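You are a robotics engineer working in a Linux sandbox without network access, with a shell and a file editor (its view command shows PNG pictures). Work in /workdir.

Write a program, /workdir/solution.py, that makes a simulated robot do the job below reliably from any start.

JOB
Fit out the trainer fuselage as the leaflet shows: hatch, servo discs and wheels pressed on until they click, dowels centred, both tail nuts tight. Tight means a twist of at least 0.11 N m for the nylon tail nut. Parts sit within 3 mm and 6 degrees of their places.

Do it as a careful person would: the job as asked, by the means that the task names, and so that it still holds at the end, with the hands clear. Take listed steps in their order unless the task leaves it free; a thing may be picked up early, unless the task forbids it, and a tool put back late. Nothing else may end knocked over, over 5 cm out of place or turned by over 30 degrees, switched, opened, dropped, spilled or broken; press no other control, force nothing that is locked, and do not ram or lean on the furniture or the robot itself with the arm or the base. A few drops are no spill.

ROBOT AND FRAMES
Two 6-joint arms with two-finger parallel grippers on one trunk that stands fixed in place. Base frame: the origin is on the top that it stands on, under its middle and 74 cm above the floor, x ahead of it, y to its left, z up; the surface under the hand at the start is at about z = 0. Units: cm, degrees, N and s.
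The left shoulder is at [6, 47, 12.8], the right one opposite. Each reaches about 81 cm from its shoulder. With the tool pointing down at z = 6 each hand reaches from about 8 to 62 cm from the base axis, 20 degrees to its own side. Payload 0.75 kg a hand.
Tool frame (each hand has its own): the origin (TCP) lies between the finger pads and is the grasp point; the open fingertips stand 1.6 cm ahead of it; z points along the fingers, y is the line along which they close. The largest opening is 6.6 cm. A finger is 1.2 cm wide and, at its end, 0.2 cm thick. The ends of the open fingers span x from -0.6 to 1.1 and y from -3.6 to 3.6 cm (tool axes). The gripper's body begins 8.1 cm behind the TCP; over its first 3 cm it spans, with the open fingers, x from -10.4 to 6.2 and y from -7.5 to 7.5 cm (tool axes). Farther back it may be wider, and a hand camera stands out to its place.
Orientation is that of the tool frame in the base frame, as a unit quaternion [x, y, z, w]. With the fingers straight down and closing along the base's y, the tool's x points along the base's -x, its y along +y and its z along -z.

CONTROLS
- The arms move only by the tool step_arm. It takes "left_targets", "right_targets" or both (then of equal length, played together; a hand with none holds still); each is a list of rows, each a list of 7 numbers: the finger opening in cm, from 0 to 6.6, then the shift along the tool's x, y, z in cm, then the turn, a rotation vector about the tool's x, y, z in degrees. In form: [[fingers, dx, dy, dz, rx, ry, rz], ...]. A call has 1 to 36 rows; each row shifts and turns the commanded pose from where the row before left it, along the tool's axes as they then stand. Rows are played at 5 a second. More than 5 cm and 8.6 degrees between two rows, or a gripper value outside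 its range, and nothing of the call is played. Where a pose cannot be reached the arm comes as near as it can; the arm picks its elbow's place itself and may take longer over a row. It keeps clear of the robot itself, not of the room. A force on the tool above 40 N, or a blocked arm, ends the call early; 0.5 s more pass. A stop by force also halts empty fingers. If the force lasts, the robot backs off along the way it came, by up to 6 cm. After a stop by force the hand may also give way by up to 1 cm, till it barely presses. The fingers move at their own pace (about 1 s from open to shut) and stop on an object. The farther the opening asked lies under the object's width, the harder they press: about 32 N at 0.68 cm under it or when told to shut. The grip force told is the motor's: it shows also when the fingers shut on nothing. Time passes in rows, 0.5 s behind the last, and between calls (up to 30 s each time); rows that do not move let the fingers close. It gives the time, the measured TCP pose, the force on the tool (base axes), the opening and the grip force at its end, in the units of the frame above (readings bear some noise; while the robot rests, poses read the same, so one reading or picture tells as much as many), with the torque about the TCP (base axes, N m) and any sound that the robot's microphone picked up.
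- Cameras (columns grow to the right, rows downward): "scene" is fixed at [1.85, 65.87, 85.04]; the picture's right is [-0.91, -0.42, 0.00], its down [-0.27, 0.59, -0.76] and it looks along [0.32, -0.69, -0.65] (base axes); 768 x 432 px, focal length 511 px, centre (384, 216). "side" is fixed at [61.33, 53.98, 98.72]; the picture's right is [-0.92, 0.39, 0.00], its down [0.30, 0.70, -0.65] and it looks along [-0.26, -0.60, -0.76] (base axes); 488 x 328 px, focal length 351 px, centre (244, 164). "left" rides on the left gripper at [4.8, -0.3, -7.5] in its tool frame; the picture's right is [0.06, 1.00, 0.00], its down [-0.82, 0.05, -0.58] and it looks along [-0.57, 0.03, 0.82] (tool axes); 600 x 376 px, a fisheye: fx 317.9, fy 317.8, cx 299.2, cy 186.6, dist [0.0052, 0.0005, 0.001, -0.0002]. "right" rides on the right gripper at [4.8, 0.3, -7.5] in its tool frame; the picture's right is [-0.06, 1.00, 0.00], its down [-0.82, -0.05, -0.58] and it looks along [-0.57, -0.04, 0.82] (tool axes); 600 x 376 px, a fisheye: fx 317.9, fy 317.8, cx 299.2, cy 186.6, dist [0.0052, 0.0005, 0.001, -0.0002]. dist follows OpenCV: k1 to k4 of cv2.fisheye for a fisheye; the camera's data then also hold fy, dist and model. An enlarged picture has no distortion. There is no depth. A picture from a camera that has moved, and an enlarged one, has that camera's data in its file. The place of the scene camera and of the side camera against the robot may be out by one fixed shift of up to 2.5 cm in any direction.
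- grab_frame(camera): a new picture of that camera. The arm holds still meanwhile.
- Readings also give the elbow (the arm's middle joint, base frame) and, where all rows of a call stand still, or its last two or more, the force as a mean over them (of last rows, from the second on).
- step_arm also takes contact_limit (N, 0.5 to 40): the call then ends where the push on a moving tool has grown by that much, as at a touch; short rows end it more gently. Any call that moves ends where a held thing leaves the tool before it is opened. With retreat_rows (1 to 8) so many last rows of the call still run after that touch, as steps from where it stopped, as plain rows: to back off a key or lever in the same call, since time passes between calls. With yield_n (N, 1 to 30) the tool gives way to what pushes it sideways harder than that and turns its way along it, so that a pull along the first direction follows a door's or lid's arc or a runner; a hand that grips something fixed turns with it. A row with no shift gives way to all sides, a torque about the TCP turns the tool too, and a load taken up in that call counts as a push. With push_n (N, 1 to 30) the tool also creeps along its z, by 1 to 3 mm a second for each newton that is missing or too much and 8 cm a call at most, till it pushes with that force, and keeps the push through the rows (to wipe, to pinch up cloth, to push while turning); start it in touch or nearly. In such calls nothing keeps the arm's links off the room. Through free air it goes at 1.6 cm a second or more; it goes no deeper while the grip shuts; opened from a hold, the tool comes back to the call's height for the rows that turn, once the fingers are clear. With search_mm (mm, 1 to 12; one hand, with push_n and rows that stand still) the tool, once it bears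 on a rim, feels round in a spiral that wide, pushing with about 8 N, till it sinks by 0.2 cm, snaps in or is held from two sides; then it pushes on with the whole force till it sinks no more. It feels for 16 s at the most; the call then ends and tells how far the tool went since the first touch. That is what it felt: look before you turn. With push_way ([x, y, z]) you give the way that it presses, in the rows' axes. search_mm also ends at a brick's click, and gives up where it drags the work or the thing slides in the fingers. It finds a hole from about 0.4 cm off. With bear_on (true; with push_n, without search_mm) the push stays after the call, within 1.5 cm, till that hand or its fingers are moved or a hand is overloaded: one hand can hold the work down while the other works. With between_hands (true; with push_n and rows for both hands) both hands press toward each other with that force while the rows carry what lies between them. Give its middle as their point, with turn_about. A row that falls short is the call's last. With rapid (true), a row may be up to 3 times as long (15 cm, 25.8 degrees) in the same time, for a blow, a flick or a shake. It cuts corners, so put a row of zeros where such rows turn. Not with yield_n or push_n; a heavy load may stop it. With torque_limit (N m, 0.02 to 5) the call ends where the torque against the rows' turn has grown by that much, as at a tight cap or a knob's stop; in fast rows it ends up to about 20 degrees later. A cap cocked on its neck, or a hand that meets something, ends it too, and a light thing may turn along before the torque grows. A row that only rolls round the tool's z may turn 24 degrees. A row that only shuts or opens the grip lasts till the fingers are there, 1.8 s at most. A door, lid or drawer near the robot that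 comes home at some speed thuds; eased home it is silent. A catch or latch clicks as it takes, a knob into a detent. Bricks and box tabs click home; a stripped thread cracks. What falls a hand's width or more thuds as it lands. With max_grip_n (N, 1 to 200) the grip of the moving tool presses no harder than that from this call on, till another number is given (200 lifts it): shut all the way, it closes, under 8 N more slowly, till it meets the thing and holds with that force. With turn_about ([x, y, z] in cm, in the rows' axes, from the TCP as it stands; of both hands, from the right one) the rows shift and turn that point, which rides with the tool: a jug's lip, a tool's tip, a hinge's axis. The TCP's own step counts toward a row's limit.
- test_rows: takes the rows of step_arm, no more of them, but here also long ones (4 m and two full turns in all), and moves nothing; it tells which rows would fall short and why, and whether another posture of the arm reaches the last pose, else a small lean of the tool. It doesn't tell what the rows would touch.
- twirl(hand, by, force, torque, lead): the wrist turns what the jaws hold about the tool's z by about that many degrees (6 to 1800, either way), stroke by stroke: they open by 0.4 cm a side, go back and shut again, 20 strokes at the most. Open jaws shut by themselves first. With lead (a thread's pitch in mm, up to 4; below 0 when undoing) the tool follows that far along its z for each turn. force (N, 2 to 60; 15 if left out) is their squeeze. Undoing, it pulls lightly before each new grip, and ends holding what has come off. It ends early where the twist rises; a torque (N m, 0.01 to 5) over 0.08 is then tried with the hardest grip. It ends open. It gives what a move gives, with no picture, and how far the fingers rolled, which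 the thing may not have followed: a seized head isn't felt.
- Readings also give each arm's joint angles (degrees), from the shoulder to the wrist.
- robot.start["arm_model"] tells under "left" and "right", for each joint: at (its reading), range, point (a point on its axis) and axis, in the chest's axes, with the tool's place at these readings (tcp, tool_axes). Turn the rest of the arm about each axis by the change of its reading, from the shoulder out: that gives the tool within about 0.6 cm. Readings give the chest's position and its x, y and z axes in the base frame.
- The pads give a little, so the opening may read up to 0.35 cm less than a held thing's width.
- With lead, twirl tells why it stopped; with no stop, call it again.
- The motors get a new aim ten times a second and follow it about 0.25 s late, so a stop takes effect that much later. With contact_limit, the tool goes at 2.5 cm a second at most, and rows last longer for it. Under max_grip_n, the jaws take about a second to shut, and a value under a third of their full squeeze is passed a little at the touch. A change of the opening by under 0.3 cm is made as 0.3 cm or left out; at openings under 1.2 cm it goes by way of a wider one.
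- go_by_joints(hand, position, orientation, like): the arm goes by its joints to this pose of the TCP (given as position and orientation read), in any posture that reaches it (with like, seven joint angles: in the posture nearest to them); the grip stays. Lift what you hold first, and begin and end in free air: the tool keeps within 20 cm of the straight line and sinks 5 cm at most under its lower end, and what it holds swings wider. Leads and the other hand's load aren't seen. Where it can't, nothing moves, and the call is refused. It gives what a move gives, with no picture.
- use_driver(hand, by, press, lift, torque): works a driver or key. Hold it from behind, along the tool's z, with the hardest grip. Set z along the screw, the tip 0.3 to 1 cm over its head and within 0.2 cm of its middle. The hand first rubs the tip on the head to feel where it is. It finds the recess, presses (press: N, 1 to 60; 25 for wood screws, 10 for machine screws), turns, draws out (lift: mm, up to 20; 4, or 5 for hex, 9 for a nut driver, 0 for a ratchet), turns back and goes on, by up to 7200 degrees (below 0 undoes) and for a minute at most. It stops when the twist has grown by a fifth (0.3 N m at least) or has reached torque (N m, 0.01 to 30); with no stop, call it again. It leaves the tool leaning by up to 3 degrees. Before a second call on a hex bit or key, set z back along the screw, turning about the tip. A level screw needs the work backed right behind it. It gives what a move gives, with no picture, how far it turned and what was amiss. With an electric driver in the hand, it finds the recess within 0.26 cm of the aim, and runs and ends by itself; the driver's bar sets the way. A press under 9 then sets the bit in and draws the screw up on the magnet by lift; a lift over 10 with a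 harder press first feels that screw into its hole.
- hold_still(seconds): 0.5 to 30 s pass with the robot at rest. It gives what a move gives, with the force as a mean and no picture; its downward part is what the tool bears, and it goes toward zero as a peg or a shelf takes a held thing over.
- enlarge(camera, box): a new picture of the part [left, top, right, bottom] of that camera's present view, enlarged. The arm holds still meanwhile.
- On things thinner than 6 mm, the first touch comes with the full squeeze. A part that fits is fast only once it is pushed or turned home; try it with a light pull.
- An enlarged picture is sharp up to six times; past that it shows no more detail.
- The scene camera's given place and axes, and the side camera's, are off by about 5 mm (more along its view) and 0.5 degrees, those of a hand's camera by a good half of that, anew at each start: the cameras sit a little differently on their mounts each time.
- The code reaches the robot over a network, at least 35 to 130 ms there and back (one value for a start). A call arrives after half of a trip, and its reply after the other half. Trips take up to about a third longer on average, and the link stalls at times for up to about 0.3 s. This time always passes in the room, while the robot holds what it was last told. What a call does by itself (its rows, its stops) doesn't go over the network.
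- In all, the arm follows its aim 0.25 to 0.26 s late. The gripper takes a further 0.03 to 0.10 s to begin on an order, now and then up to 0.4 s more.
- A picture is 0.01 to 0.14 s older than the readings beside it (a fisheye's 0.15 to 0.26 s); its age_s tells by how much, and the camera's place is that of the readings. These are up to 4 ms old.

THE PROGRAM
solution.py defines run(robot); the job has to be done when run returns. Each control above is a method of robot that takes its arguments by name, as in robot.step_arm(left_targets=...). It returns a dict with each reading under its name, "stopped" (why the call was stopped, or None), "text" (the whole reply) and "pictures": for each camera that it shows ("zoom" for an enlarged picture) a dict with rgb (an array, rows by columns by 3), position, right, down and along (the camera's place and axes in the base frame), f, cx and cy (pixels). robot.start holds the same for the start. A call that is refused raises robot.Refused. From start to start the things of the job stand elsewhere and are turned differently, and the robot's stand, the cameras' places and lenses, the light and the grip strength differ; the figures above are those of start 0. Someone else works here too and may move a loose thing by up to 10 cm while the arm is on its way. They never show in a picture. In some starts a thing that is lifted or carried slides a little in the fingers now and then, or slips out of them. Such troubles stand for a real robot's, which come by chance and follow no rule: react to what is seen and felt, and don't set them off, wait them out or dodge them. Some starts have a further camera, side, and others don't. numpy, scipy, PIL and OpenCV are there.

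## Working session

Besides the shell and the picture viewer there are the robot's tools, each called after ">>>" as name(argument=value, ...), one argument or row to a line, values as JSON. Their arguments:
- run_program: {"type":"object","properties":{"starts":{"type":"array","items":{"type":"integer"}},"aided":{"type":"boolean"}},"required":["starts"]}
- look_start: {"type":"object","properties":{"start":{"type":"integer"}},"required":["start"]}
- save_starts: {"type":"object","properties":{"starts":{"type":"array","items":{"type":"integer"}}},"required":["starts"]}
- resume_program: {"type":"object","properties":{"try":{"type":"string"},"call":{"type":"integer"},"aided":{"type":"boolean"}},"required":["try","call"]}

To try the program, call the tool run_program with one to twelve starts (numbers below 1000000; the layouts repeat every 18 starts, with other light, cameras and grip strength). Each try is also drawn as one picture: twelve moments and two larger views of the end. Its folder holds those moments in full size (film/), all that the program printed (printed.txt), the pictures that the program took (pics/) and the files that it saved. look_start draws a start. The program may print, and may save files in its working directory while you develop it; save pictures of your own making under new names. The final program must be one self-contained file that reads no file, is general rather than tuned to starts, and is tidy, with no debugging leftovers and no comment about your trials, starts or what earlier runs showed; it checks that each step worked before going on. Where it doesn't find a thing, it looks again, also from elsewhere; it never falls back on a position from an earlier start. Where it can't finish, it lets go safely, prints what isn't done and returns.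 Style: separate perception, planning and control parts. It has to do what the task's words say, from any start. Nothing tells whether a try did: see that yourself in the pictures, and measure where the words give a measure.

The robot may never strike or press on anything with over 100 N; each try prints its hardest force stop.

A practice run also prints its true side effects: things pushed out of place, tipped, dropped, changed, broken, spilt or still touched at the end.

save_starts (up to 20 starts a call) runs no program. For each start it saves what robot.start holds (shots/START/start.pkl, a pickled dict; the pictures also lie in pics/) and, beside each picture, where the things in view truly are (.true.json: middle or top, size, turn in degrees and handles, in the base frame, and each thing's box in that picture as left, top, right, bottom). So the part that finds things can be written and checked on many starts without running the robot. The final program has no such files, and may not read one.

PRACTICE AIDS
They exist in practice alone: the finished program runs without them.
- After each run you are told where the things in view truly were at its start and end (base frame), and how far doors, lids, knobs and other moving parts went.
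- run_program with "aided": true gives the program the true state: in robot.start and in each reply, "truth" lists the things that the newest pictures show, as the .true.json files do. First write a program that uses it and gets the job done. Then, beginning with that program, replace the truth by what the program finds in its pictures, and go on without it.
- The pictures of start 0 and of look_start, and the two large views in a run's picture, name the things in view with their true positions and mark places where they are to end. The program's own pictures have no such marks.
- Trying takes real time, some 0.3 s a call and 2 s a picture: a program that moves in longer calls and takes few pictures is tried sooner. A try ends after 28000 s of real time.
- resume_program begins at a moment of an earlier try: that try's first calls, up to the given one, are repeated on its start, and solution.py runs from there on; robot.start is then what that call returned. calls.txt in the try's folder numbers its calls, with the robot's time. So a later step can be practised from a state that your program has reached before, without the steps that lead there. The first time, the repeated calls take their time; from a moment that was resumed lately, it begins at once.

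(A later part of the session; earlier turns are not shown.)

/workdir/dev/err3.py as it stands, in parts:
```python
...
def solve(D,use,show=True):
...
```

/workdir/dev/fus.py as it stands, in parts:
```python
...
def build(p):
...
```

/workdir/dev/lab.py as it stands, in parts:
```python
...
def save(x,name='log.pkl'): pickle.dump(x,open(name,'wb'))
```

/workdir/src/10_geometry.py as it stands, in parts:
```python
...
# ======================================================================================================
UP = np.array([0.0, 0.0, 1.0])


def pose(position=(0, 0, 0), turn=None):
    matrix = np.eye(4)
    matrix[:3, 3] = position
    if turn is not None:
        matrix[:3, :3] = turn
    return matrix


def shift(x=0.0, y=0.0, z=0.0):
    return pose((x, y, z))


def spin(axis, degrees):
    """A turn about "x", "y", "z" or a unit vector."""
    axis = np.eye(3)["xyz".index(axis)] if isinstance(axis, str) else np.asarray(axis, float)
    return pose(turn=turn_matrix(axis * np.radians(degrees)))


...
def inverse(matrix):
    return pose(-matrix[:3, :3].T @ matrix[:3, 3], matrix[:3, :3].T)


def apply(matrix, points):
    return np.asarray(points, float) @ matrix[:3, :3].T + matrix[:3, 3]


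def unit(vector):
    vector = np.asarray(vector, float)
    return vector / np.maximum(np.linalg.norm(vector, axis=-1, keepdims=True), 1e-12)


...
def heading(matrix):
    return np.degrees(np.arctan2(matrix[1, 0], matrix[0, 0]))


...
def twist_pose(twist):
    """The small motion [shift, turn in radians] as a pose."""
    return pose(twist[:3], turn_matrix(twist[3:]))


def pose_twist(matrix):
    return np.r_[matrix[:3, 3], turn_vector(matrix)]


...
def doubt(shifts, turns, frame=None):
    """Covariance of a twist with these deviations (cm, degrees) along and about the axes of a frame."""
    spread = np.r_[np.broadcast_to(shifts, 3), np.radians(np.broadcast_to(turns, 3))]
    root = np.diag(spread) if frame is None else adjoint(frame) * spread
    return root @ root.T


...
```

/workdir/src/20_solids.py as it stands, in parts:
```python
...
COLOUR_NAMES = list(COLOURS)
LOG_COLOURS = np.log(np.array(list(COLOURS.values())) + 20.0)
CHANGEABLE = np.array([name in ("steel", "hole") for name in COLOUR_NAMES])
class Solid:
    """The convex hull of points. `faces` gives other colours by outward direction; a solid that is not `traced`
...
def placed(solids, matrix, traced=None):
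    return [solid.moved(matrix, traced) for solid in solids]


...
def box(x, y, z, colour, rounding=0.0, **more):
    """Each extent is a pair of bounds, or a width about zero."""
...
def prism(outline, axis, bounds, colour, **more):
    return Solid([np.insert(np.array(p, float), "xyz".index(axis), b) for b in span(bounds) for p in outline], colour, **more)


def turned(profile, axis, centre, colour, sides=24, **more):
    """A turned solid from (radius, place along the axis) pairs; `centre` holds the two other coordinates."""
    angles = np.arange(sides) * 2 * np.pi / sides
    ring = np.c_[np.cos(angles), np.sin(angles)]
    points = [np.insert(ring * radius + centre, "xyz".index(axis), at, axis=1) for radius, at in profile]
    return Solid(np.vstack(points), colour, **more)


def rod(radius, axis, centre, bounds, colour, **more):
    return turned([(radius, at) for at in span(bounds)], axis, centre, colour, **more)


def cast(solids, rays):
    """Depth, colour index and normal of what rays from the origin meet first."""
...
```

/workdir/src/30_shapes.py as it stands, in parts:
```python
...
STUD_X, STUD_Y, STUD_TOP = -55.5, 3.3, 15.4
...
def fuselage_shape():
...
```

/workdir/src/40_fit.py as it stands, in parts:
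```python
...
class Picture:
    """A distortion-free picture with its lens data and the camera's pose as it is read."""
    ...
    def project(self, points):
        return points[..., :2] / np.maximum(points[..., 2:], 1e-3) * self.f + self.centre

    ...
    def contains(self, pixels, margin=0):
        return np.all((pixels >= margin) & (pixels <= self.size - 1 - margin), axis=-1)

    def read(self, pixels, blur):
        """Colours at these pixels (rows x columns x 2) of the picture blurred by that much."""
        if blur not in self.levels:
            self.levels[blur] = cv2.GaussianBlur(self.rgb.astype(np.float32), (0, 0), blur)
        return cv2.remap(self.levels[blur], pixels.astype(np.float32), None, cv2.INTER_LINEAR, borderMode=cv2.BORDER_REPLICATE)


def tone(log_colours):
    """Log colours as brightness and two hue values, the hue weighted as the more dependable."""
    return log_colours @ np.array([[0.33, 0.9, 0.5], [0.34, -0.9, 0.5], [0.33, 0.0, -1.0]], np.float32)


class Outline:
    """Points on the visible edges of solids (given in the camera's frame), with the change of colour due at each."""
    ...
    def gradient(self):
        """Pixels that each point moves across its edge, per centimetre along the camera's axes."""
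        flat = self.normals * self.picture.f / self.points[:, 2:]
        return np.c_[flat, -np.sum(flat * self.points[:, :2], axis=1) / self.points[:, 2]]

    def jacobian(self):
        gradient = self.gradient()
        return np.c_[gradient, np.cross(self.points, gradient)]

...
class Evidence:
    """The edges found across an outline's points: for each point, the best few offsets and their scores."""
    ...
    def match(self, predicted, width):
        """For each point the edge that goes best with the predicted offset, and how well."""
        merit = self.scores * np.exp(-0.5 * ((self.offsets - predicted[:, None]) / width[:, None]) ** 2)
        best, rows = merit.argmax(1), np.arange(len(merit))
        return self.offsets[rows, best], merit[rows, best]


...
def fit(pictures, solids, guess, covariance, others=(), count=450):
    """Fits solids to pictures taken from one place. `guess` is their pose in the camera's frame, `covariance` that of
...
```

```bash
cd /workdir && cat > src/32_parts.py <<'EOF'


class Kind:
    """A sort of thing. Its frame lies under its middle, x forward; it looks the same after `period` degrees about z.
    `mark` is the colour by which it is first noticed."""

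    def __init__(self, name, solids, mark, period=360, rests=(np.eye(4),)):
        self.name, self.solids, self.mark, self.period, self.rests = name, solids, COLOUR_NAMES.index(mark), period, rests
        self.points = np.vstack([solid.points for solid in solids])
        self.centre = (self.points.min(0) + self.points.max(0)) / 2
        self.radius = np.linalg.norm(self.points - self.centre, axis=1).max()


def mirrored(outline):
    return [(x, side * y) for x, y in outline for side in (1, -1)]


def bore(radius, centre, top):
    return rod(radius, "z", centre, (top - 0.1, top + 0.004), "hole", sides=16)


SHAFT_Y, SHAFT_TOP, FLANGE = 1.0, 4.2, 2.62
WHEEL_RADIUS, WHEEL_HALF_WIDTH, DOWEL_HALF_LENGTH = 2.95, 0.9, 5.8
TYRE = [(WHEEL_RADIUS - 0.65 + 0.65 * np.cos(a), WHEEL_HALF_WIDTH * np.sin(a)) for a in np.radians(np.arange(-90, 91, 22.5))]

FUSELAGE = Kind("fuselage", fuselage_shape(), "red")
TANK = Kind("tank", [
    box(8.6, 4, (0, 3.8), "cream", 0.6), rod(0.87, "x", (0, 2.38), (4.3, 4.8), "black"),
    prism([(2.41, 0), (1.01, 0.8), (1.01, -0.8)], "z", (3.7, 3.804), "red"),
    *[rod(0.16, "x", (y, 2.35), (4.3, 5.6), "brass", sides=8) for y in (0.4, -0.4)]], "cream")
HATCH = Kind("hatch", [
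    box(12.4, 8, (0.48, 0.96), "red", 0.18), box(3.4, 1.6, (0.7, 2.2), "white", 0.26),
    box(10.8, 6.9, (0, 0.48), "ply", traced=False)], "red", 180)
PACK = Kind("battery pack", [box(3, 5.2, (0, 2.8), "yellow", 0.37)], "yellow", 180)
RECEIVER = Kind("receiver", [box(2.8, 4.5, (0, 1.8), "slate", 0.18), box(2.2, 3.8, (1.7, 1.82), "white")], "white", 180)
SERVO = Kind("servo", [
    box(2, 4, (0, 3.6), "blue", 0.15), box(1.9, 5.4, (FLANGE, 2.83), "blue"), rod(0.8, "z", (0, SHAFT_Y), (3.5, 3.8), "blue"),
    turned([(0.26, 3.8), (0.26, 4.12), (0.2, SHAFT_TOP)], "z", (0, SHAFT_Y), "brass", sides=12)], "blue")
DISC = Kind("servo disc", [
    turned([(1.16, 0.38), (1.2, 0.42), (1.2, 0.8), (1.16, 0.84)], "z", (0, 0), "white", sides=32),
    rod(0.6, "z", (0, 0), (0, 0.38), "white"), turned([(0.3, 0.84), (0.24, 0.92)], "z", (0, 0), "steel", sides=16)], "white", 0)
DOWEL = Kind("dowel", [
    turned([(0.22, -DOWEL_HALF_LENGTH), (0.3, -5.68), (0.3, 5.68), (0.22, DOWEL_HALF_LENGTH)], "y", (0, 0), "beech", sides=12)],
    "beech", 180, [shift(z=1.9)])
TAILPLANE = Kind("tailplane", [
    prism(mirrored([(4.3, 0), (2.1, 12), (0.9, 13), (-2.5, 13), (-3.3, 12.2)]), "z", (0, 0.6), "white"),
    *[box((-3.2, 2.0), (side * 8.6, side * 11.4), (0.5, 0.604), "red") for side in (1, -1)],
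    *[bore(0.26, (0, side * STUD_Y), 0.6) for side in (1, -1)]], "white", 360, [shift(z=1.8)])
FIN = Kind("fin", [
    box(4, 9, (0, 0.4), "ply"),
    prism([(4.1, 0.4), (-0.2, 10.3), (-1.2, 11.2), (-3.6, 11.2), (-4.45, 10), (-3.9, 0.4)], "y", 0.54, "red"),
    box((-4, 0.5), 0.55, (6.6, 8.1), "white"), *[bore(0.26, (0, side * STUD_Y), 0.4) for side in (1, -1)]], "ply")
NUT = Kind("tail nut", [rod(0.9, "z", (0, 0), (0, 1.1), "black"), bore(0.24, (0, 0), 1.1)], "black", 0)
WHEEL = Kind("wheel", [
    turned(TYRE, "y", (0, 0), "black"), rod(1.54, "y", (0, 0), 1.81, "lining"), rod(0.25, "y", (0, 0), 1.82, "hole", sides=12)],
    "black", 180, [shift(z=3.15)])


def finger_shape(opening):
    """Both fingers in the tool's frame."""
    root = [(-1.93, 0.49, -3.2), (1.73, 0.28, -3.2), (-2.1, 2.3, -3.2), (1.78, 2.36, -3.2)]
    tip = [(x, y, 1.6) for x in (-0.14, 0.87) for y in (-0.016, 0.15)]
    bulge = [(-2.57, 0.67, -5), (-2.57, 2.7, -5), (2.62, 0.8, -4.45), (2.62, 2.63, -4.45), (2.8, 0.8, -5.2), (2.8, 2.7, -5.2)]
    bulge += [(x, y, -8) for x in (-2, 2) for y in (0.45, 2.7)]
    return [Solid([(x, side * (y + opening / 2), z) for x, y, z in points], "black")
            for side in (1, -1) for points in (root + tip, root + bulge)]
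EOF
cat > src/42_detect.py <<'EOF'


# ======================================================================================================
# PERCEPTION: noticing things by their colours
# ======================================================================================================
class Colouring:
    """How much each pixel looks like each colour of the kit, once the light is judged from the mat."""

    def __init__(self, picture):
        self.picture = picture
        tones = tone(np.log(cv2.GaussianBlur(picture.rgb.astype(np.float32), (0, 0), 1.0) + 20))
        palette = tone(LOG_COLOURS)
        coarse = tones[::6, ::6]
        mat = self.commonest(coarse.reshape(-1, 3), palette[0])
        bare = np.exp(-0.5 * np.sum(((coarse - mat) / [0.3, 0.04, 0.05]) ** 2, axis=2)).astype(np.float32)
        light = cv2.GaussianBlur(bare * (coarse[..., 0] - mat[0]).astype(np.float32), (0, 0), 9) / (cv2.GaussianBlur(bare, (0, 0), 9) + 0.02)
        tones = tones - (mat - palette[0]).astype(np.float32)
        tones[..., 0] -= cv2.resize(light, tuple(picture.size))
        self.tones, self.palette, self.maps = tones, palette, {}

    @staticmethod
    def commonest(tones, usual):
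        trials = tones[::37]
        votes = np.exp(-0.5 * np.sum(((trials[:, None] - tones[::5]) / [0.15, 0.025, 0.03]) ** 2, axis=2)).sum(1)
        best = trials[np.argmax(votes * np.exp(-0.5 * np.sum(((trials - usual) / [0.6, 0.1, 0.25]) ** 2, axis=1)))]
        weights = np.exp(-0.5 * np.sum(((tones - best) / [0.2, 0.03, 0.04]) ** 2, axis=1))
        return weights @ tones / weights.sum()

    def likeness(self, colour):
        """From 0 to 1 for each pixel; the more a colour stands out from the mat, the more it may vary."""
        if colour not in self.maps:
            contrast = np.abs(self.palette[colour] - self.palette[0])
            spread = np.array([0.16, 0.05, 0.06]) + [0.25, 0.22, 0.22] * np.r_[contrast[0], [np.hypot(*contrast[1:])] * 2]
            misfit = (self.tones - self.palette[colour].astype(np.float32)) / spread.astype(np.float32)
            self.maps[colour] = 1 / (1 + (np.einsum("ijk,ijk->ij", misfit, misfit) / 5) ** 3)
        return self.maps[colour]


class Template:
    """The colours due at points of a thing, as seen from a place, and the points round it that lie off it."""

    def __init__(self, kind, eye, count=26):
        view = pose(eye, Rotation.align_vectors([kind.centre - eye], [UP])[0].as_matrix())
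        solids = placed(kind.solids, inverse(view))
        corners = apply(inverse(view), kind.points)
        flat, distance = corners[:, :2] / corners[:, 2:], np.linalg.norm(kind.centre - eye)
        rim = 0.6 / distance
        low, high = flat.min(0) - 1.2 * rim, flat.max(0) + 1.2 * rim
        step = min(np.sqrt(np.prod(high - low)) / count, 0.5 / distance)
        grid = np.stack(np.meshgrid(np.arange(low[0], high[0], step), np.arange(low[1], high[1], step)), axis=-1)
        rays = np.c_[grid.reshape(-1, 2), np.ones(grid[..., 0].size)]
        depth, paint, _ = cast(solids, rays)
        hit = np.isfinite(depth)
        gap, nearest = ndimage.distance_transform_edt(~hit.reshape(grid.shape[:2]), return_indices=True)
        nearest = np.ravel_multi_index(nearest, gap.shape).ravel()
        keep = np.nonzero((gap.ravel() * step <= rim * 1.01) & ~CHANGEABLE[paint[nearest]])[0]
        keep = np.random.default_rng(0).permutation(keep)[:400]
        self.points = apply(view, rays[keep] * depth[nearest[keep], None])
        self.colours, self.inside = paint[nearest[keep]], hit[keep]
        groups = np.where(self.inside, self.colours + 1, 0)
        self.weights = np.bincount(groups)[groups] ** -0.5

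    def scores(self, colouring, views, offsets=np.zeros((1, 3))):
        """From 0 to 1, for the thing at this pose in the camera's frame, shifted by each offset."""
        picture = colouring.picture
        pixels = picture.project(apply(views, self.points) + offsets[:, None])
        seen = picture.contains(pixels)
        columns, rows = np.moveaxis(np.rint(pixels).astype(int).clip(0, picture.size - 1), -1, 0)
        likeness = np.empty(seen.shape)
        for colour in np.unique(self.colours):
            some = self.colours == colour
            likeness[:, some] = colouring.likeness(colour)[rows[:, some], columns[:, some]]
        share = lambda values, some: (values * seen)[:, some] @ self.weights[some] / (seen[:, some] @ self.weights[some] + 1e-9)
        return share(likeness, self.inside) * share(1 - likeness, ~self.inside) * np.minimum(1, seen.mean(1) / 0.85)
EOF
cat > dev/common.py <<'EOF'
import sys,glob,pickle,time,json,os
from PIL import Image
for f in sorted(glob.glob('/workdir/src/*.py')): exec(compile(open(f).read(),f,'exec'))
EOF
git -C /workdir status >/dev/null 2>&1 || (cd /workdir && git init -q 2>/dev/null; true)
cat >> dev/common.py <<'EOF'
np.set_printoptions(precision=2,suppress=True,linewidth=220)
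def draw(pic,solids,others=(),col=(255,0,255),img=None,count=900):
    img=pic.rgb.copy() if img is None else img
    o=Outline(pic,list(solids)+placed(others,np.eye(4),False),count)
    for p,k in zip(o.pixels,o.known):
        x,y=np.rint(p).astype(int); img[y,x]=col if k else (0,255,255)
    return img
def sheet(ims,out,cols=3,scale=1,rot=True):
    if os.path.exists(out): os.remove(out)
    ims=[np.ascontiguousarray(i[::-1,::-1]) if rot else i for i in ims]
    h=max(i.shape[0] for i in ims); w=max(i.shape[1] for i in ims); rows=(len(ims)+cols-1)//cols
    M=np.zeros((rows*h,cols*w,3),np.uint8)
    for k,i in enumerate(ims): M[k//cols*h:k//cols*h+i.shape[0],k%cols*w:k%cols*w+i.shape[1]]=i
    if scale!=1: M=cv2.resize(M,None,fx=scale,fy=scale,interpolation=cv2.INTER_AREA)
    Image.fromarray(M).save(out)
class NS(dict):
    __getattr__=dict.__getitem__
def rtool(r,h): return pose(r[h+'_position'],Rotation.from_quat(r[h+'_orientation']).as_matrix())
def bundle(build,P,sig,pics,poses,widths,pose_doubt=(1,3),others=None,prior_poses=None,verbose=True):
    "poses: camera<-model for each picture (list of lists of pictures allowed)"
    P=NS(P); P0=dict(P); names=[n for n in P if sig.get(n,sig['*'])>0]; sg=np.array([sig.get(n,sig['*']) for n in names]); poses=list(poses)
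    for width in widths:
        sol=build(P); base=[s.points for s in sol]; off=np.r_[0,np.cumsum([len(b) for b in base])]; B=np.vstack(base)
        D=np.array([(np.vstack([s.points for s in build(NS({**P,n:P[n]+1e-4}))])-B)/1e-4 for n in names])
        A=[];E=[];W=[]
        for k,(pl,T) in enumerate(zip(pics,poses)):
            pl=pl if isinstance(pl,list) else [pl]; Js=[];es=[];ws=[]
            for pic in pl:
                o=Outline(pic,placed(sol,T)+(placed(others[k],np.eye(4),False) if others else []),1500)
                if len(o.points)<5: continue
                d=D[:,off[o.source[:,0]]+o.source[:,1]]*(1-o.share)[:,None]+D[:,off[o.source[:,0]]+o.source[:,2]]*o.share[:,None]
                Jp=np.einsum('nij,ij->in',d,o.gradient()@T[:3,:3]); sc=1 if width<4 else 2
                Js.append(np.c_[Jp,o.jacobian()]); es.append(Evidence(o,int(3*width/sc+3),sc)); ws.append(o.weight)
            ev=es[0]; ev.offsets,ev.scores=np.vstack([e.offsets for e in es]),np.vstack([e.scores for e in es])
            A.append(np.vstack(Js)); E.append(ev); W.append(np.concatenate(ws))
        n=len(names); N=n+6*len(pics); x=np.zeros(N)
        for it in range(6):
            H=np.zeros((N,N)); g=np.zeros(N); H[:n,:n]=np.diag(1/sg**2); g[:n]=np.array([P0[m]-P[m] for m in names])/sg**2; q=[]
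            for k in range(len(pics)):
                ix=np.r_[np.arange(n),n+6*k+np.arange(6)]
                offs,mer=E[k].match(A[k]@x[ix],np.full(len(A[k]),width)); w=W[k]*mer/(width**2+1)
                H[np.ix_(ix,ix)]+=A[k].T@(A[k]*w[:,None]); g[ix]+=A[k].T@(w*offs)
                if prior_poses:
                    I=np.linalg.inv(prior_poses[k][1]); H[np.ix_(ix[n:],ix[n:])]+=I; g[ix[n:]]+=I@pose_twist(prior_poses[k][0]@inverse(poses[k]))
                else: H[ix[n:],ix[n:]]+=1/np.diag(doubt(*pose_doubt))
                q.append(mer@W[k]/W[k].sum())
            x=np.linalg.solve(H,g)
        for m,d in zip(names,x): P[m]+=d
        poses=[twist_pose(x[n+6*k:n+6*k+6])@T for k,T in enumerate(poses)]
    sd=np.sqrt(np.diag(np.linalg.inv(H)))
    if verbose:
        print('quality',np.array(q)); print(', '.join(f'{m}={P[m]:.3f}'+(f'(±{s:.2f})' if s>0.02 else '') for m,s in zip(names,sd)))
    return P,poses
def survey(n):
    f=glob.glob(f'/workdir/runs/01[34]_start{n}/log.pkl')
    return pickle.load(open(f[0],'rb')) if f else None
def startof(n): return pickle.load(open(f'/workdir/shots/{n}/start.pkl','rb'))
def truthof(n):
    out={}
    for f in glob.glob(f'/workdir/shots/{n}/pics/*.true.json'):
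        for t in json.load(open(f))['things']: out[(t['name'],*t['centre'])]=t
    return list(out.values())
EOF
cat > /tmp/t.py <<'EOF'
exec(open('/workdir/dev/common.py').read())
ims=[]
for n in range(18):
    s=startof(n); ims.append(s['pictures']['scene']['rgb'])
    print(n,np.round(s['pictures']['scene']['position'],1),round(s['pictures']['scene']['f']),'side' in s['pictures'],np.round(s['chest position'],1),np.round(s['left_position'],0),np.round(s['right_position'],0))
sheet(ims[:12],'v/a.png',3,.8,rot=False)
EOF
python3 /tmp/t.py
```

```text
0 [ 1.8 65.9 85. ] 511 True [ 0.   0.  12.8] [40. 47. 27.] [ 32. -33.  28.]
1 [-7.7 64.  85.2] 537 True [ 0.  -0.  12.8] [30. 47. 32.] [ 25. -34.  35.]
2 [-48.1  67.3  97.8] 594 True [-0.  -0.  12.8] [28.  5. 28.] [ 40. -47.  28.]
3 [53.3 71.9 85.9] 508 True [ 0.   0.  12.8] [28.  7. 28.] [ 30. -19.  28.]
4 [-5.7 70.9 72.4] 519 True [-0.   0.  12.8] [30. 47. 32.] [ 26. -33.  35.]
5 [ 7.1 56.3 94.8] 449 True [ 0.  -0.  12.8] [40. 47. 28.] [ 32. -27.  28.]
6 [-28.7  66.4 119.5] 594 True [-0.  -0.  12.8] [28.  7. 28.] [ 29. -20.  28.]
7 [-22.8  45.9 101.2] 466 True [-0.  -0.  12.8] [40. 47. 27.] [ 34. -33.  28.]
8 [-16.6  52.2  93. ] 466 True [-0.   0.  12.8] [28.  6. 28.] [ 34. -25.  28.]
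9 [58.1 65.7 84.4] 445 True [-0.   0.  12.8] [29.  4. 28.] [ 32. -27.  28.]
10 [-32.2  66.7  72.2] 572 True [ 0.   0.  12.8] [40. 47. 28.] [ 38. -35.  28.]
11 [-12.4  53.   98.1] 491 True [-0.  -0.  12.8] [30. 47. 32.] [ 28. -22.  32.]
12 [60.7 68.5 78.3] 515 True [-0.  -0.  12.8] [28.  6. 28.] [ 29. -20.  28.]
13 [33.  72.5 84.7] 440 True [-0.   0.  12.8] [28.  7. 28.] [ 30. -19.  28.]
14 [ 62.   50.9 100. ] 468 True [-0.  -0.  12.8] [29.  4. 28.] [ 33. -25.  28.]
15 [ -8.8  90.2 117.2] 594 True [ 0.   0.  12.8] [30. 47. 32.] [ 31. -28.  35.]
16 [-11.   62.8  88.4] 495 True [ 0.  -0.  12.8] [28.  5. 28.] [ 30. -19.  32.]
17 [59.  47.2 98.7] 477 True [-0.   0.  12.8] [28.  6. 28.] [ 29. -20.  28.]
```

View /workdir/v/a.png

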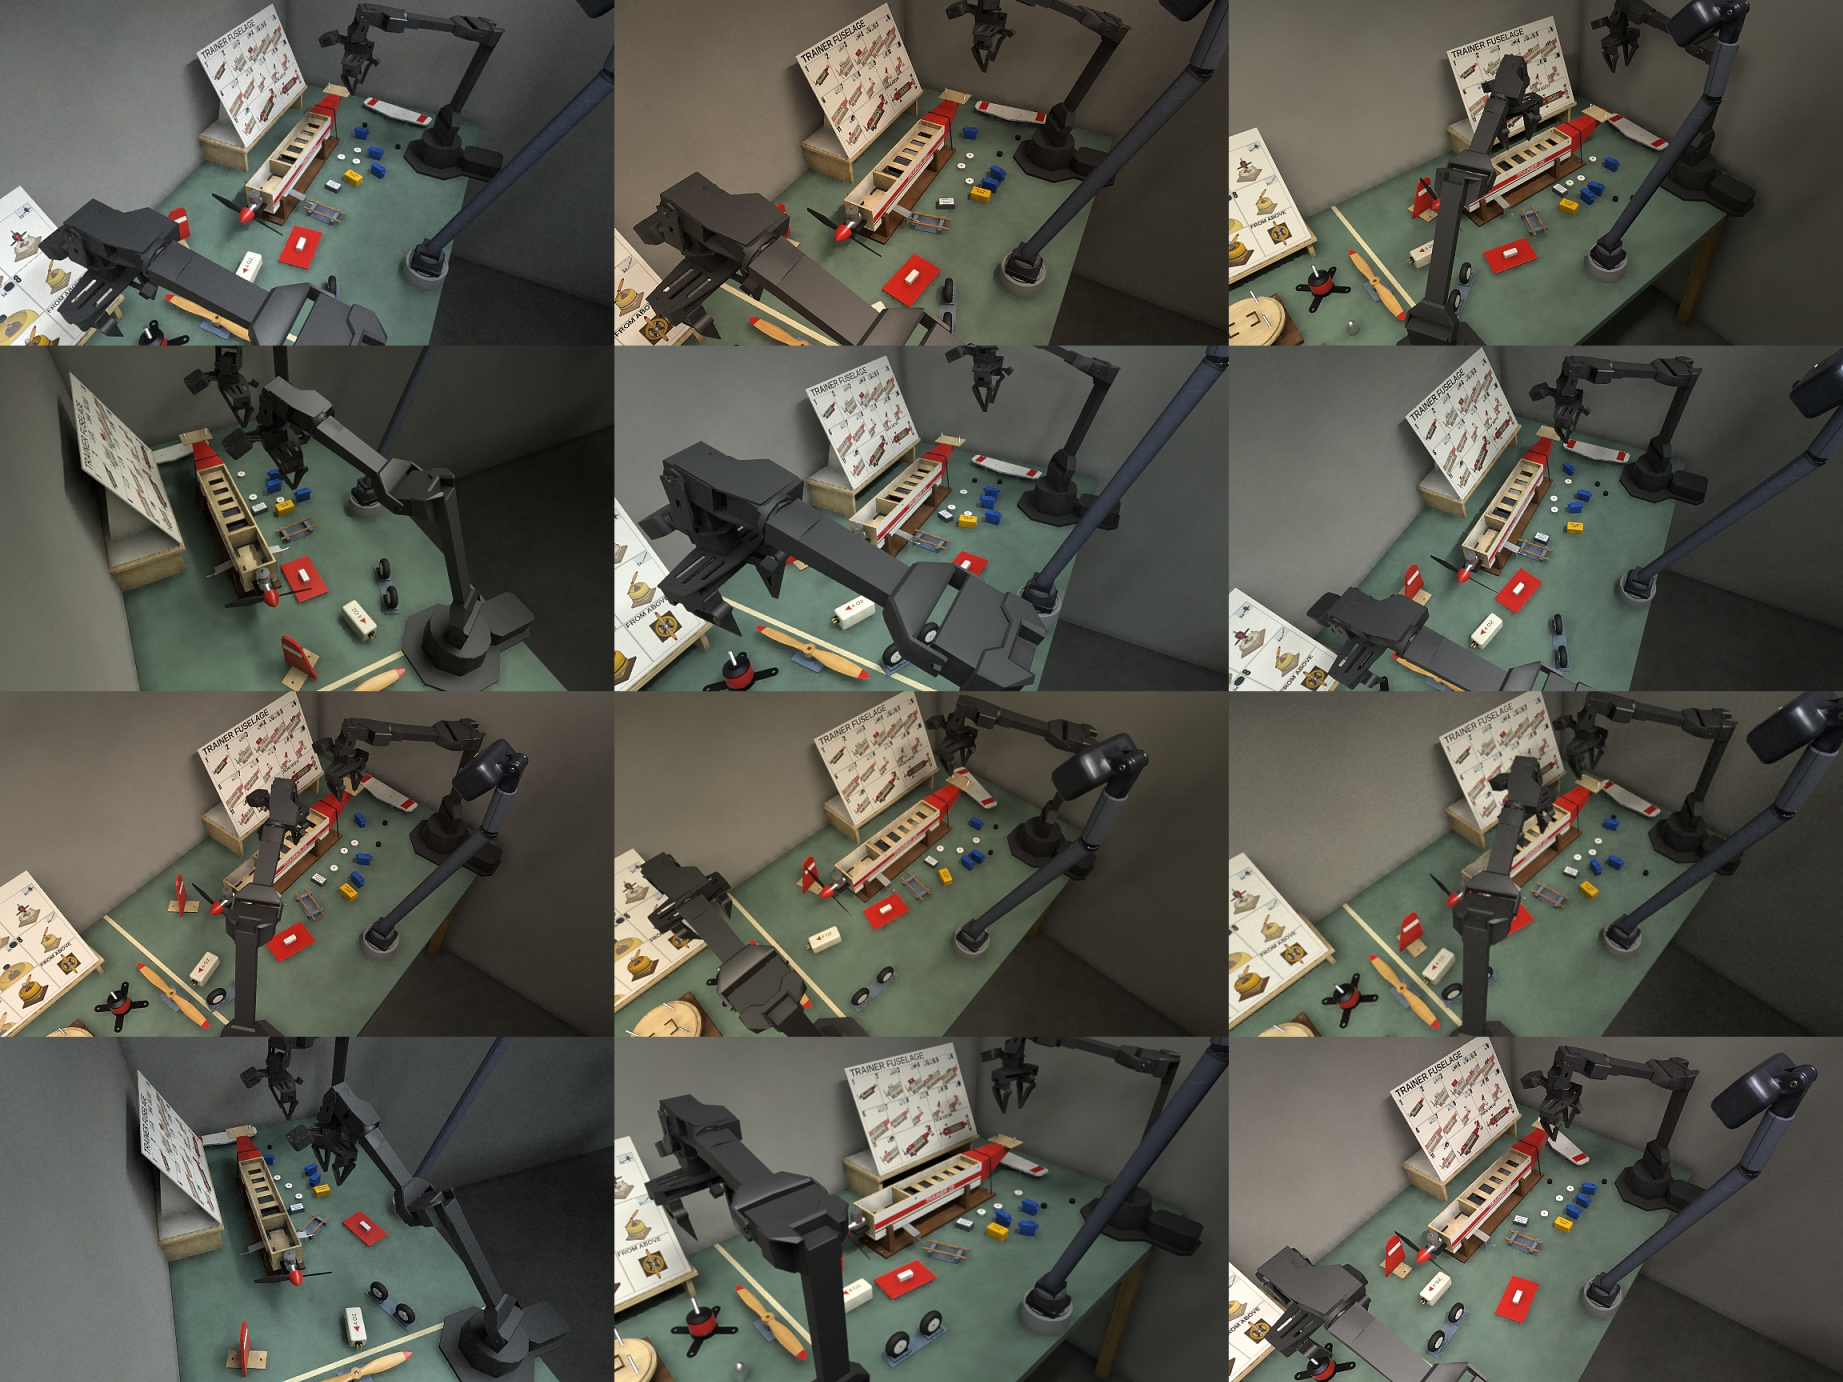

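```bash
cd /workdir && python3 - <<'EOF'
s=open('src/42_detect.py').read()
s=s[:s.index('class Template:')]
s+='''class Template:
    """The colours due at points of a thing, as seen from a place, and the points round it that lie off it."""

    def __init__(self, kind, eye, count=200):
        view = pose(eye, Rotation.align_vectors([kind.centre - eye], [UP])[0].as_matrix())
        corners = apply(inverse(view), kind.points)
        flat, distance = corners[:, :2] / corners[:, 2:], np.linalg.norm(kind.centre - eye)
        rim = 0.6 / distance
        low, high = flat.min(0) - 1.2 * rim, flat.max(0) + 1.2 * rim
        step = min(np.sqrt(np.prod(high - low)) / 24, 0.5 / distance)
        grid = np.stack(np.meshgrid(np.arange(low[0], high[0], step), np.arange(low[1], high[1], step)), axis=-1)
        rays = np.c_[grid.reshape(-1, 2), np.ones(grid[..., 0].size)]
        depth, paint, _ = cast(placed(kind.solids, inverse(view)), rays)
        hit = np.isfinite(depth)
        gap, nearest = ndimage.distance_transform_edt(~hit.reshape(grid.shape[:2]), return_indices=True)
        nearest = np.ravel_multi_index(nearest, gap.shape).ravel()
        groups = np.where(hit, paint + 1, 0)
        keep = np.nonzero((gap.ravel() * step <= rim * 1.01) & ~CHANGEABLE[paint[nearest]])[0]
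        chance = np.bincount(groups[keep])[groups[keep]] ** -0.5
        keep = RANDOM.choice(keep, count, p=chance / chance.sum())
        self.points = apply(view, rays[keep] * depth[nearest[keep], None])
        self.colours, self.inside = paint[nearest[keep]], hit[keep]

    def scores(self, colouring, views, least_seen=0.85):
        """From 0 to 1, for the thing at each of these poses in the camera's frame."""
        picture = colouring.picture
        pixels = picture.project(self.points @ views[:, :3, :3].transpose(0, 2, 1) + views[:, None, :3, 3])
        seen = picture.contains(pixels)
        columns, rows = np.moveaxis(np.rint(pixels).clip(0, picture.size - 1).astype(int), -1, 0)
        likeness = np.empty(seen.shape)
        for colour in np.unique(self.colours):
            some = self.colours == colour
            likeness[:, some] = colouring.likeness(colour)[rows[:, some], columns[:, some]]
        inside, outside = seen & self.inside, seen & ~self.inside
        filled = np.sum(likeness * inside, axis=1) / (inside.sum(1) + 1)
        spilt = np.sum(likeness * outside, axis=1) / (outside.sum(1) + 1)
        return filled * (1 - spilt) * np.minimum(1, seen.mean(1) / least_seen)


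def on_table(places):
    """Poses from rows of x, y and heading."""
    poses = np.tile(np.eye(4), (len(places), 1, 1))
    poses[:, :3, :3] = Rotation.from_rotvec(np.radians(places[:, 2:]) * UP).as_matrix()
    poses[:, :2, 3] = places[:, :2]
    return poses


def climb(score, place, spread):
    """A random search for the best x, y and heading near a place."""
    for shrink in (1, 0.7, 0.45, 0.3, 0.2):
        places = np.vstack([place, place + RANDOM.normal(size=(60, 3)) * spread * shrink])
        values = score(places)
        place = places[values.argmax()]
    return values.max(), place


def blobs(colouring, colour, area):
    """Pixels where about that many square pixels of a colour lie together."""
    likeness = colouring.likeness(colour)
    _, _, stats, centres = cv2.connectedComponentsWithStats((likeness > 0.5).astype(np.uint8))
    misfit = np.abs(np.log(stats[1:, cv2.CC_STAT_AREA] / area))
    found = [centres[1 + i] for i in np.argsort(misfit)[:10] if misfit[i] < 1.5]
    small, width = cv2.resize(likeness, None, fx=0.25, fy=0.25, interpolation=cv2.INTER_AREA), np.sqrt(area) / 12
    peaks = cv2.GaussianBlur(small, (0, 0), width) - cv2.GaussianBlur(small, (0, 0), 2.5 * width)
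    rows, columns = np.nonzero((peaks == ndimage.maximum_filter(peaks, 2 * int(2 * width) + 1)) & (peaks > 0.15))
    for index in np.argsort(-peaks[rows, columns])[:5]:
        pixel = np.array([columns[index], rows[index]]) * 4 + 1.5
        if all(np.linalg.norm(pixel - other) > 0.5 * np.sqrt(area) for other in found):
            found.append(pixel)
    return found


def notice(kind, rest, colouring, camera, allowed):
    """Scores and poses of what looks like this kind, lying on the table in that way, where `allowed` says it may."""
    picture, found = colouring.picture, []
    height = apply(rest, kind.centre)[2]
    area = kind.marked_area * (picture.f * -camera[2, 2] / (camera[2, 3] - height)) ** 2
    for pixel in blobs(colouring, kind.mark, area):
        ray = camera[:3, :3] @ picture.rays(pixel)
        spot = camera[:3, 3] + ray * (height - camera[2, 3]) / min(ray[2], -1e-3)
        if not allowed(spot):
            continue
        trials = []
        for turn in np.arange(0, kind.period or 1, 20 if kind.radius < 5 else 15):
            start = shift(*spot[:2]) @ spin("z", turn)
            template = Template(kind, apply(inverse(start @ rest), camera[:3, 3]))
            score = lambda places, template=template: template.scores(colouring, inverse(camera) @ on_table(places) @ rest)
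            marks = apply(start @ rest, template.points[template.inside & (template.colours == kind.mark)])
            if len(marks):
                marks = np.vstack([marks.mean(0), marks[:24]]) - camera[:3, 3]
                places = np.c_[spot[:2] - marks[:, :2] + ray[:2] * marks[:, 2:] / ray[2] - camera[:2, 3], np.full(len(marks), turn)]
                values = score(places)
                trials.append((values.max(), score, places[values.argmax()]))
        spread = np.array([0.15, 0.15, 6]) + np.array([0.06, 0.06, 0]) * kind.radius
        best = [climb(score, place, spread) for value, score, place in sorted(trials, key=lambda t: -t[0])[:4] if value > 0.15]
        found += [(value, on_table(place[None])[0] @ rest) for value, place in best if value > 0.35]
    return sorted(found, key=lambda f: -f[0])


def notice_fuselage(colouring, camera):
    """Score and pose of what looks most like the fuselage, or like a good part of it."""
    places = np.array(list(itertools.product(np.arange(25, 62, 1.5), np.arange(-15, 40, 1.5), np.arange(66, 115, 4.0))))
    ray = camera[:3, :3] @ colouring.picture.rays(colouring.picture.size / 2)
    template = Template(FUSELAGE, FUSELAGE.centre - 80 * spin("z", -90)[:3, :3] @ unit(ray), 600)
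    score = lambda some: template.scores(colouring, inverse(camera) @ on_table(some), 0.35)
    values = np.concatenate([score(some) for some in np.array_split(places, 40)])
    best = [climb(score, places[index], np.array([0.8, 0.8, 1.5])) for index in np.argsort(-values)[:4]]
    value, place = max(best, key=lambda b: b[0])
    return value, on_table(place[None])[0]
'''
open('src/42_detect.py','w').write(s)
s=open('src/10_geometry.py').read()
s=s.replace('UP = np.array([0.0, 0.0, 1.0])\n','UP = np.array([0.0, 0.0, 1.0])\nRANDOM = np.random.default_rng(1)\n')
open('src/10_geometry.py','w').write(s)
s=open('src/32_parts.py').read()
s=s.replace('''        self.radius = np.linalg.norm(self.points - self.centre, axis=1).max()
''','''        self.radius = np.linalg.norm(self.points - self.centre, axis=1).max()
        self.marked_area = max(ConvexHull(solid.points[:, :2]).volume for solid in solids if solid.colour == mark)
''')
open('src/32_parts.py','w').write(s)
EOF
cat > /tmp/t.py <<'EOF'
exec(open('/workdir/dev/common.py').read())
ims=[]
for n in range(18):
    L=survey(n)
    if not L: continue
    out=[]
    for k in (2,5,6):
        p=Picture(L[k]['pic']); t=time.time(); c=Colouring(p); v,W=notice_fuselage(c,p.camera); t1=time.time()-t
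        g=inverse(p.camera)@W; r=fit([p],FUSELAGE.solids,g,doubt(.4,2.5)+doubt([.8,.8,.3],[0,0,2],g@shift(-25,0,10)))
        W2=p.camera@r.pose
        out.append(f'{v:.2f} q{r.quality:.2f} n{r.count} {apply(W2,[-25,0,12])[:3].round(1)} {heading(W2):.0f}')
        if n in(1,5,9,10): ims.append(draw(p,placed(FUSELAGE.solids,r.pose)))
    print(n,' | '.join(out),round(t1,1))
sheet(ims,'v/a.png',4,.7)
EOF
python3 /tmp/t.py
```

```text
0 0.42 q0.55 n450 [ 44.1 -21.5  11. ] 91 | 0.50 q0.60 n674 [ 43.2 -26.4  11.6] 92 | 0.58 q0.79 n622 [ 42.8 -21.1  12.9] 92 0.6
1 0.36 q0.16 n389 [ 42.2 -20.5  10.5] 99 | 0.55 q0.67 n442 [ 38.2 -17.8  12.1] 87 | 0.58 q0.80 n520 [ 39.5 -17.   12.3] 87 0.6
2 0.48 q0.57 n459 [40.  -7.5 11.6] 91 | 0.53 q0.53 n436 [39.7 -6.5 12. ] 88 | 0.47 q0.83 n674 [41.1 -6.9 11.8] 88 0.6
3 0.48 q0.60 n446 [40.9 -8.2 10.7] 91 | 0.53 q0.62 n436 [38.7 -7.2 12.2] 91 | 0.43 q0.89 n680 [38.6 -7.  12.4] 91 0.6
4 0.33 q0.56 n425 [ 43.4 -22.8  11.9] 88 | 0.61 q0.67 n650 [ 44.2 -22.1  11.9] 87 | 0.69 q0.71 n624 [ 45.8 -22.6  11.9] 87 0.6
5 0.52 q0.63 n547 [ 44.  -11.7  11.8] 92 | 0.60 q0.70 n568 [ 44.8 -12.2  12.2] 87 | 0.51 q0.77 n585 [ 45.9 -12.8  11.6] 87 0.6
6 0.32 q0.14 n398 [ 43.1 -23.5   7. ] 100 | 0.52 q0.57 n439 [39.  -9.2 11.5] 92 | 0.43 q0.85 n773 [36.9 -9.   9.6] 92 0.6
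7 0.42 q0.26 n416 [ 39.1 -18.6  10.9] 89 | 0.47 q0.66 n462 [ 38.5 -13.2  12.2] 89 | 0.48 q0.92 n591 [ 39.  -12.2  12.2] 88 0.6
8 0.50 q0.63 n490 [40.6 -6.2 10.9] 94 | 0.57 q0.64 n437 [39.3 -7.7 12.1] 89 | 0.43 q0.87 n706 [39.6 -7.4 11.4] 89 0.6
9 0.32 q0.16 n383 [ 42.  -32.1  11.4] 89 | 0.54 q0.69 n603 [ 44.3 -11.9  12.2] 90 | 0.65 q0.80 n586 [ 44.7 -12.1  12.1] 90 0.6
10 0.51 q0.62 n553 [ 44.1 -12.   10.8] 89 | 0.58 q0.64 n654 [ 44.  -13.9  12. ] 93 | 0.60 q0.74 n587 [ 41.1 -13.4  10.5] 94 0.6
11 0.49 q0.62 n510 [ 44.2 -12.5  12.6] 91 | 0.54 q0.60 n609 [ 43.4 -13.   11.9] 91 | 0.57 q0.66 n591 [ 42.8 -12.2  11.6] 91 0.6
13 0.53 q0.58 n465 [38.8 -7.2 12.3] 89 | 0.36 q0.26 n677 [ 58.  -29.2   8.2] 92 | 0.27 q0.07 n631 [ 70.5 -38.4   9. ] 117 0.6
14 0.54 q0.70 n541 [45.5 -8.3 13.1] 92 | 0.48 q0.61 n536 [43.5 -6.4 12.8] 93 | 0.53 q0.84 n659 [42.7 -7.  12.7] 93 0.6
16 0.47 q0.61 n512 [38.2 -6.  11.4] 88 | 0.55 q0.63 n440 [38.2 -7.1 11.9] 93 | 0.44 q0.90 n674 [37.2 -6.9 12.5] 93 0.6
17 0.48 q0.58 n569 [ 43.5 -11.2  11.2] 89 | 0.61 q0.62 n601 [ 45.5 -12.5  11.4] 90 | 0.56 q0.69 n591 [ 44.9 -13.4   9.7] 90 0.6
```

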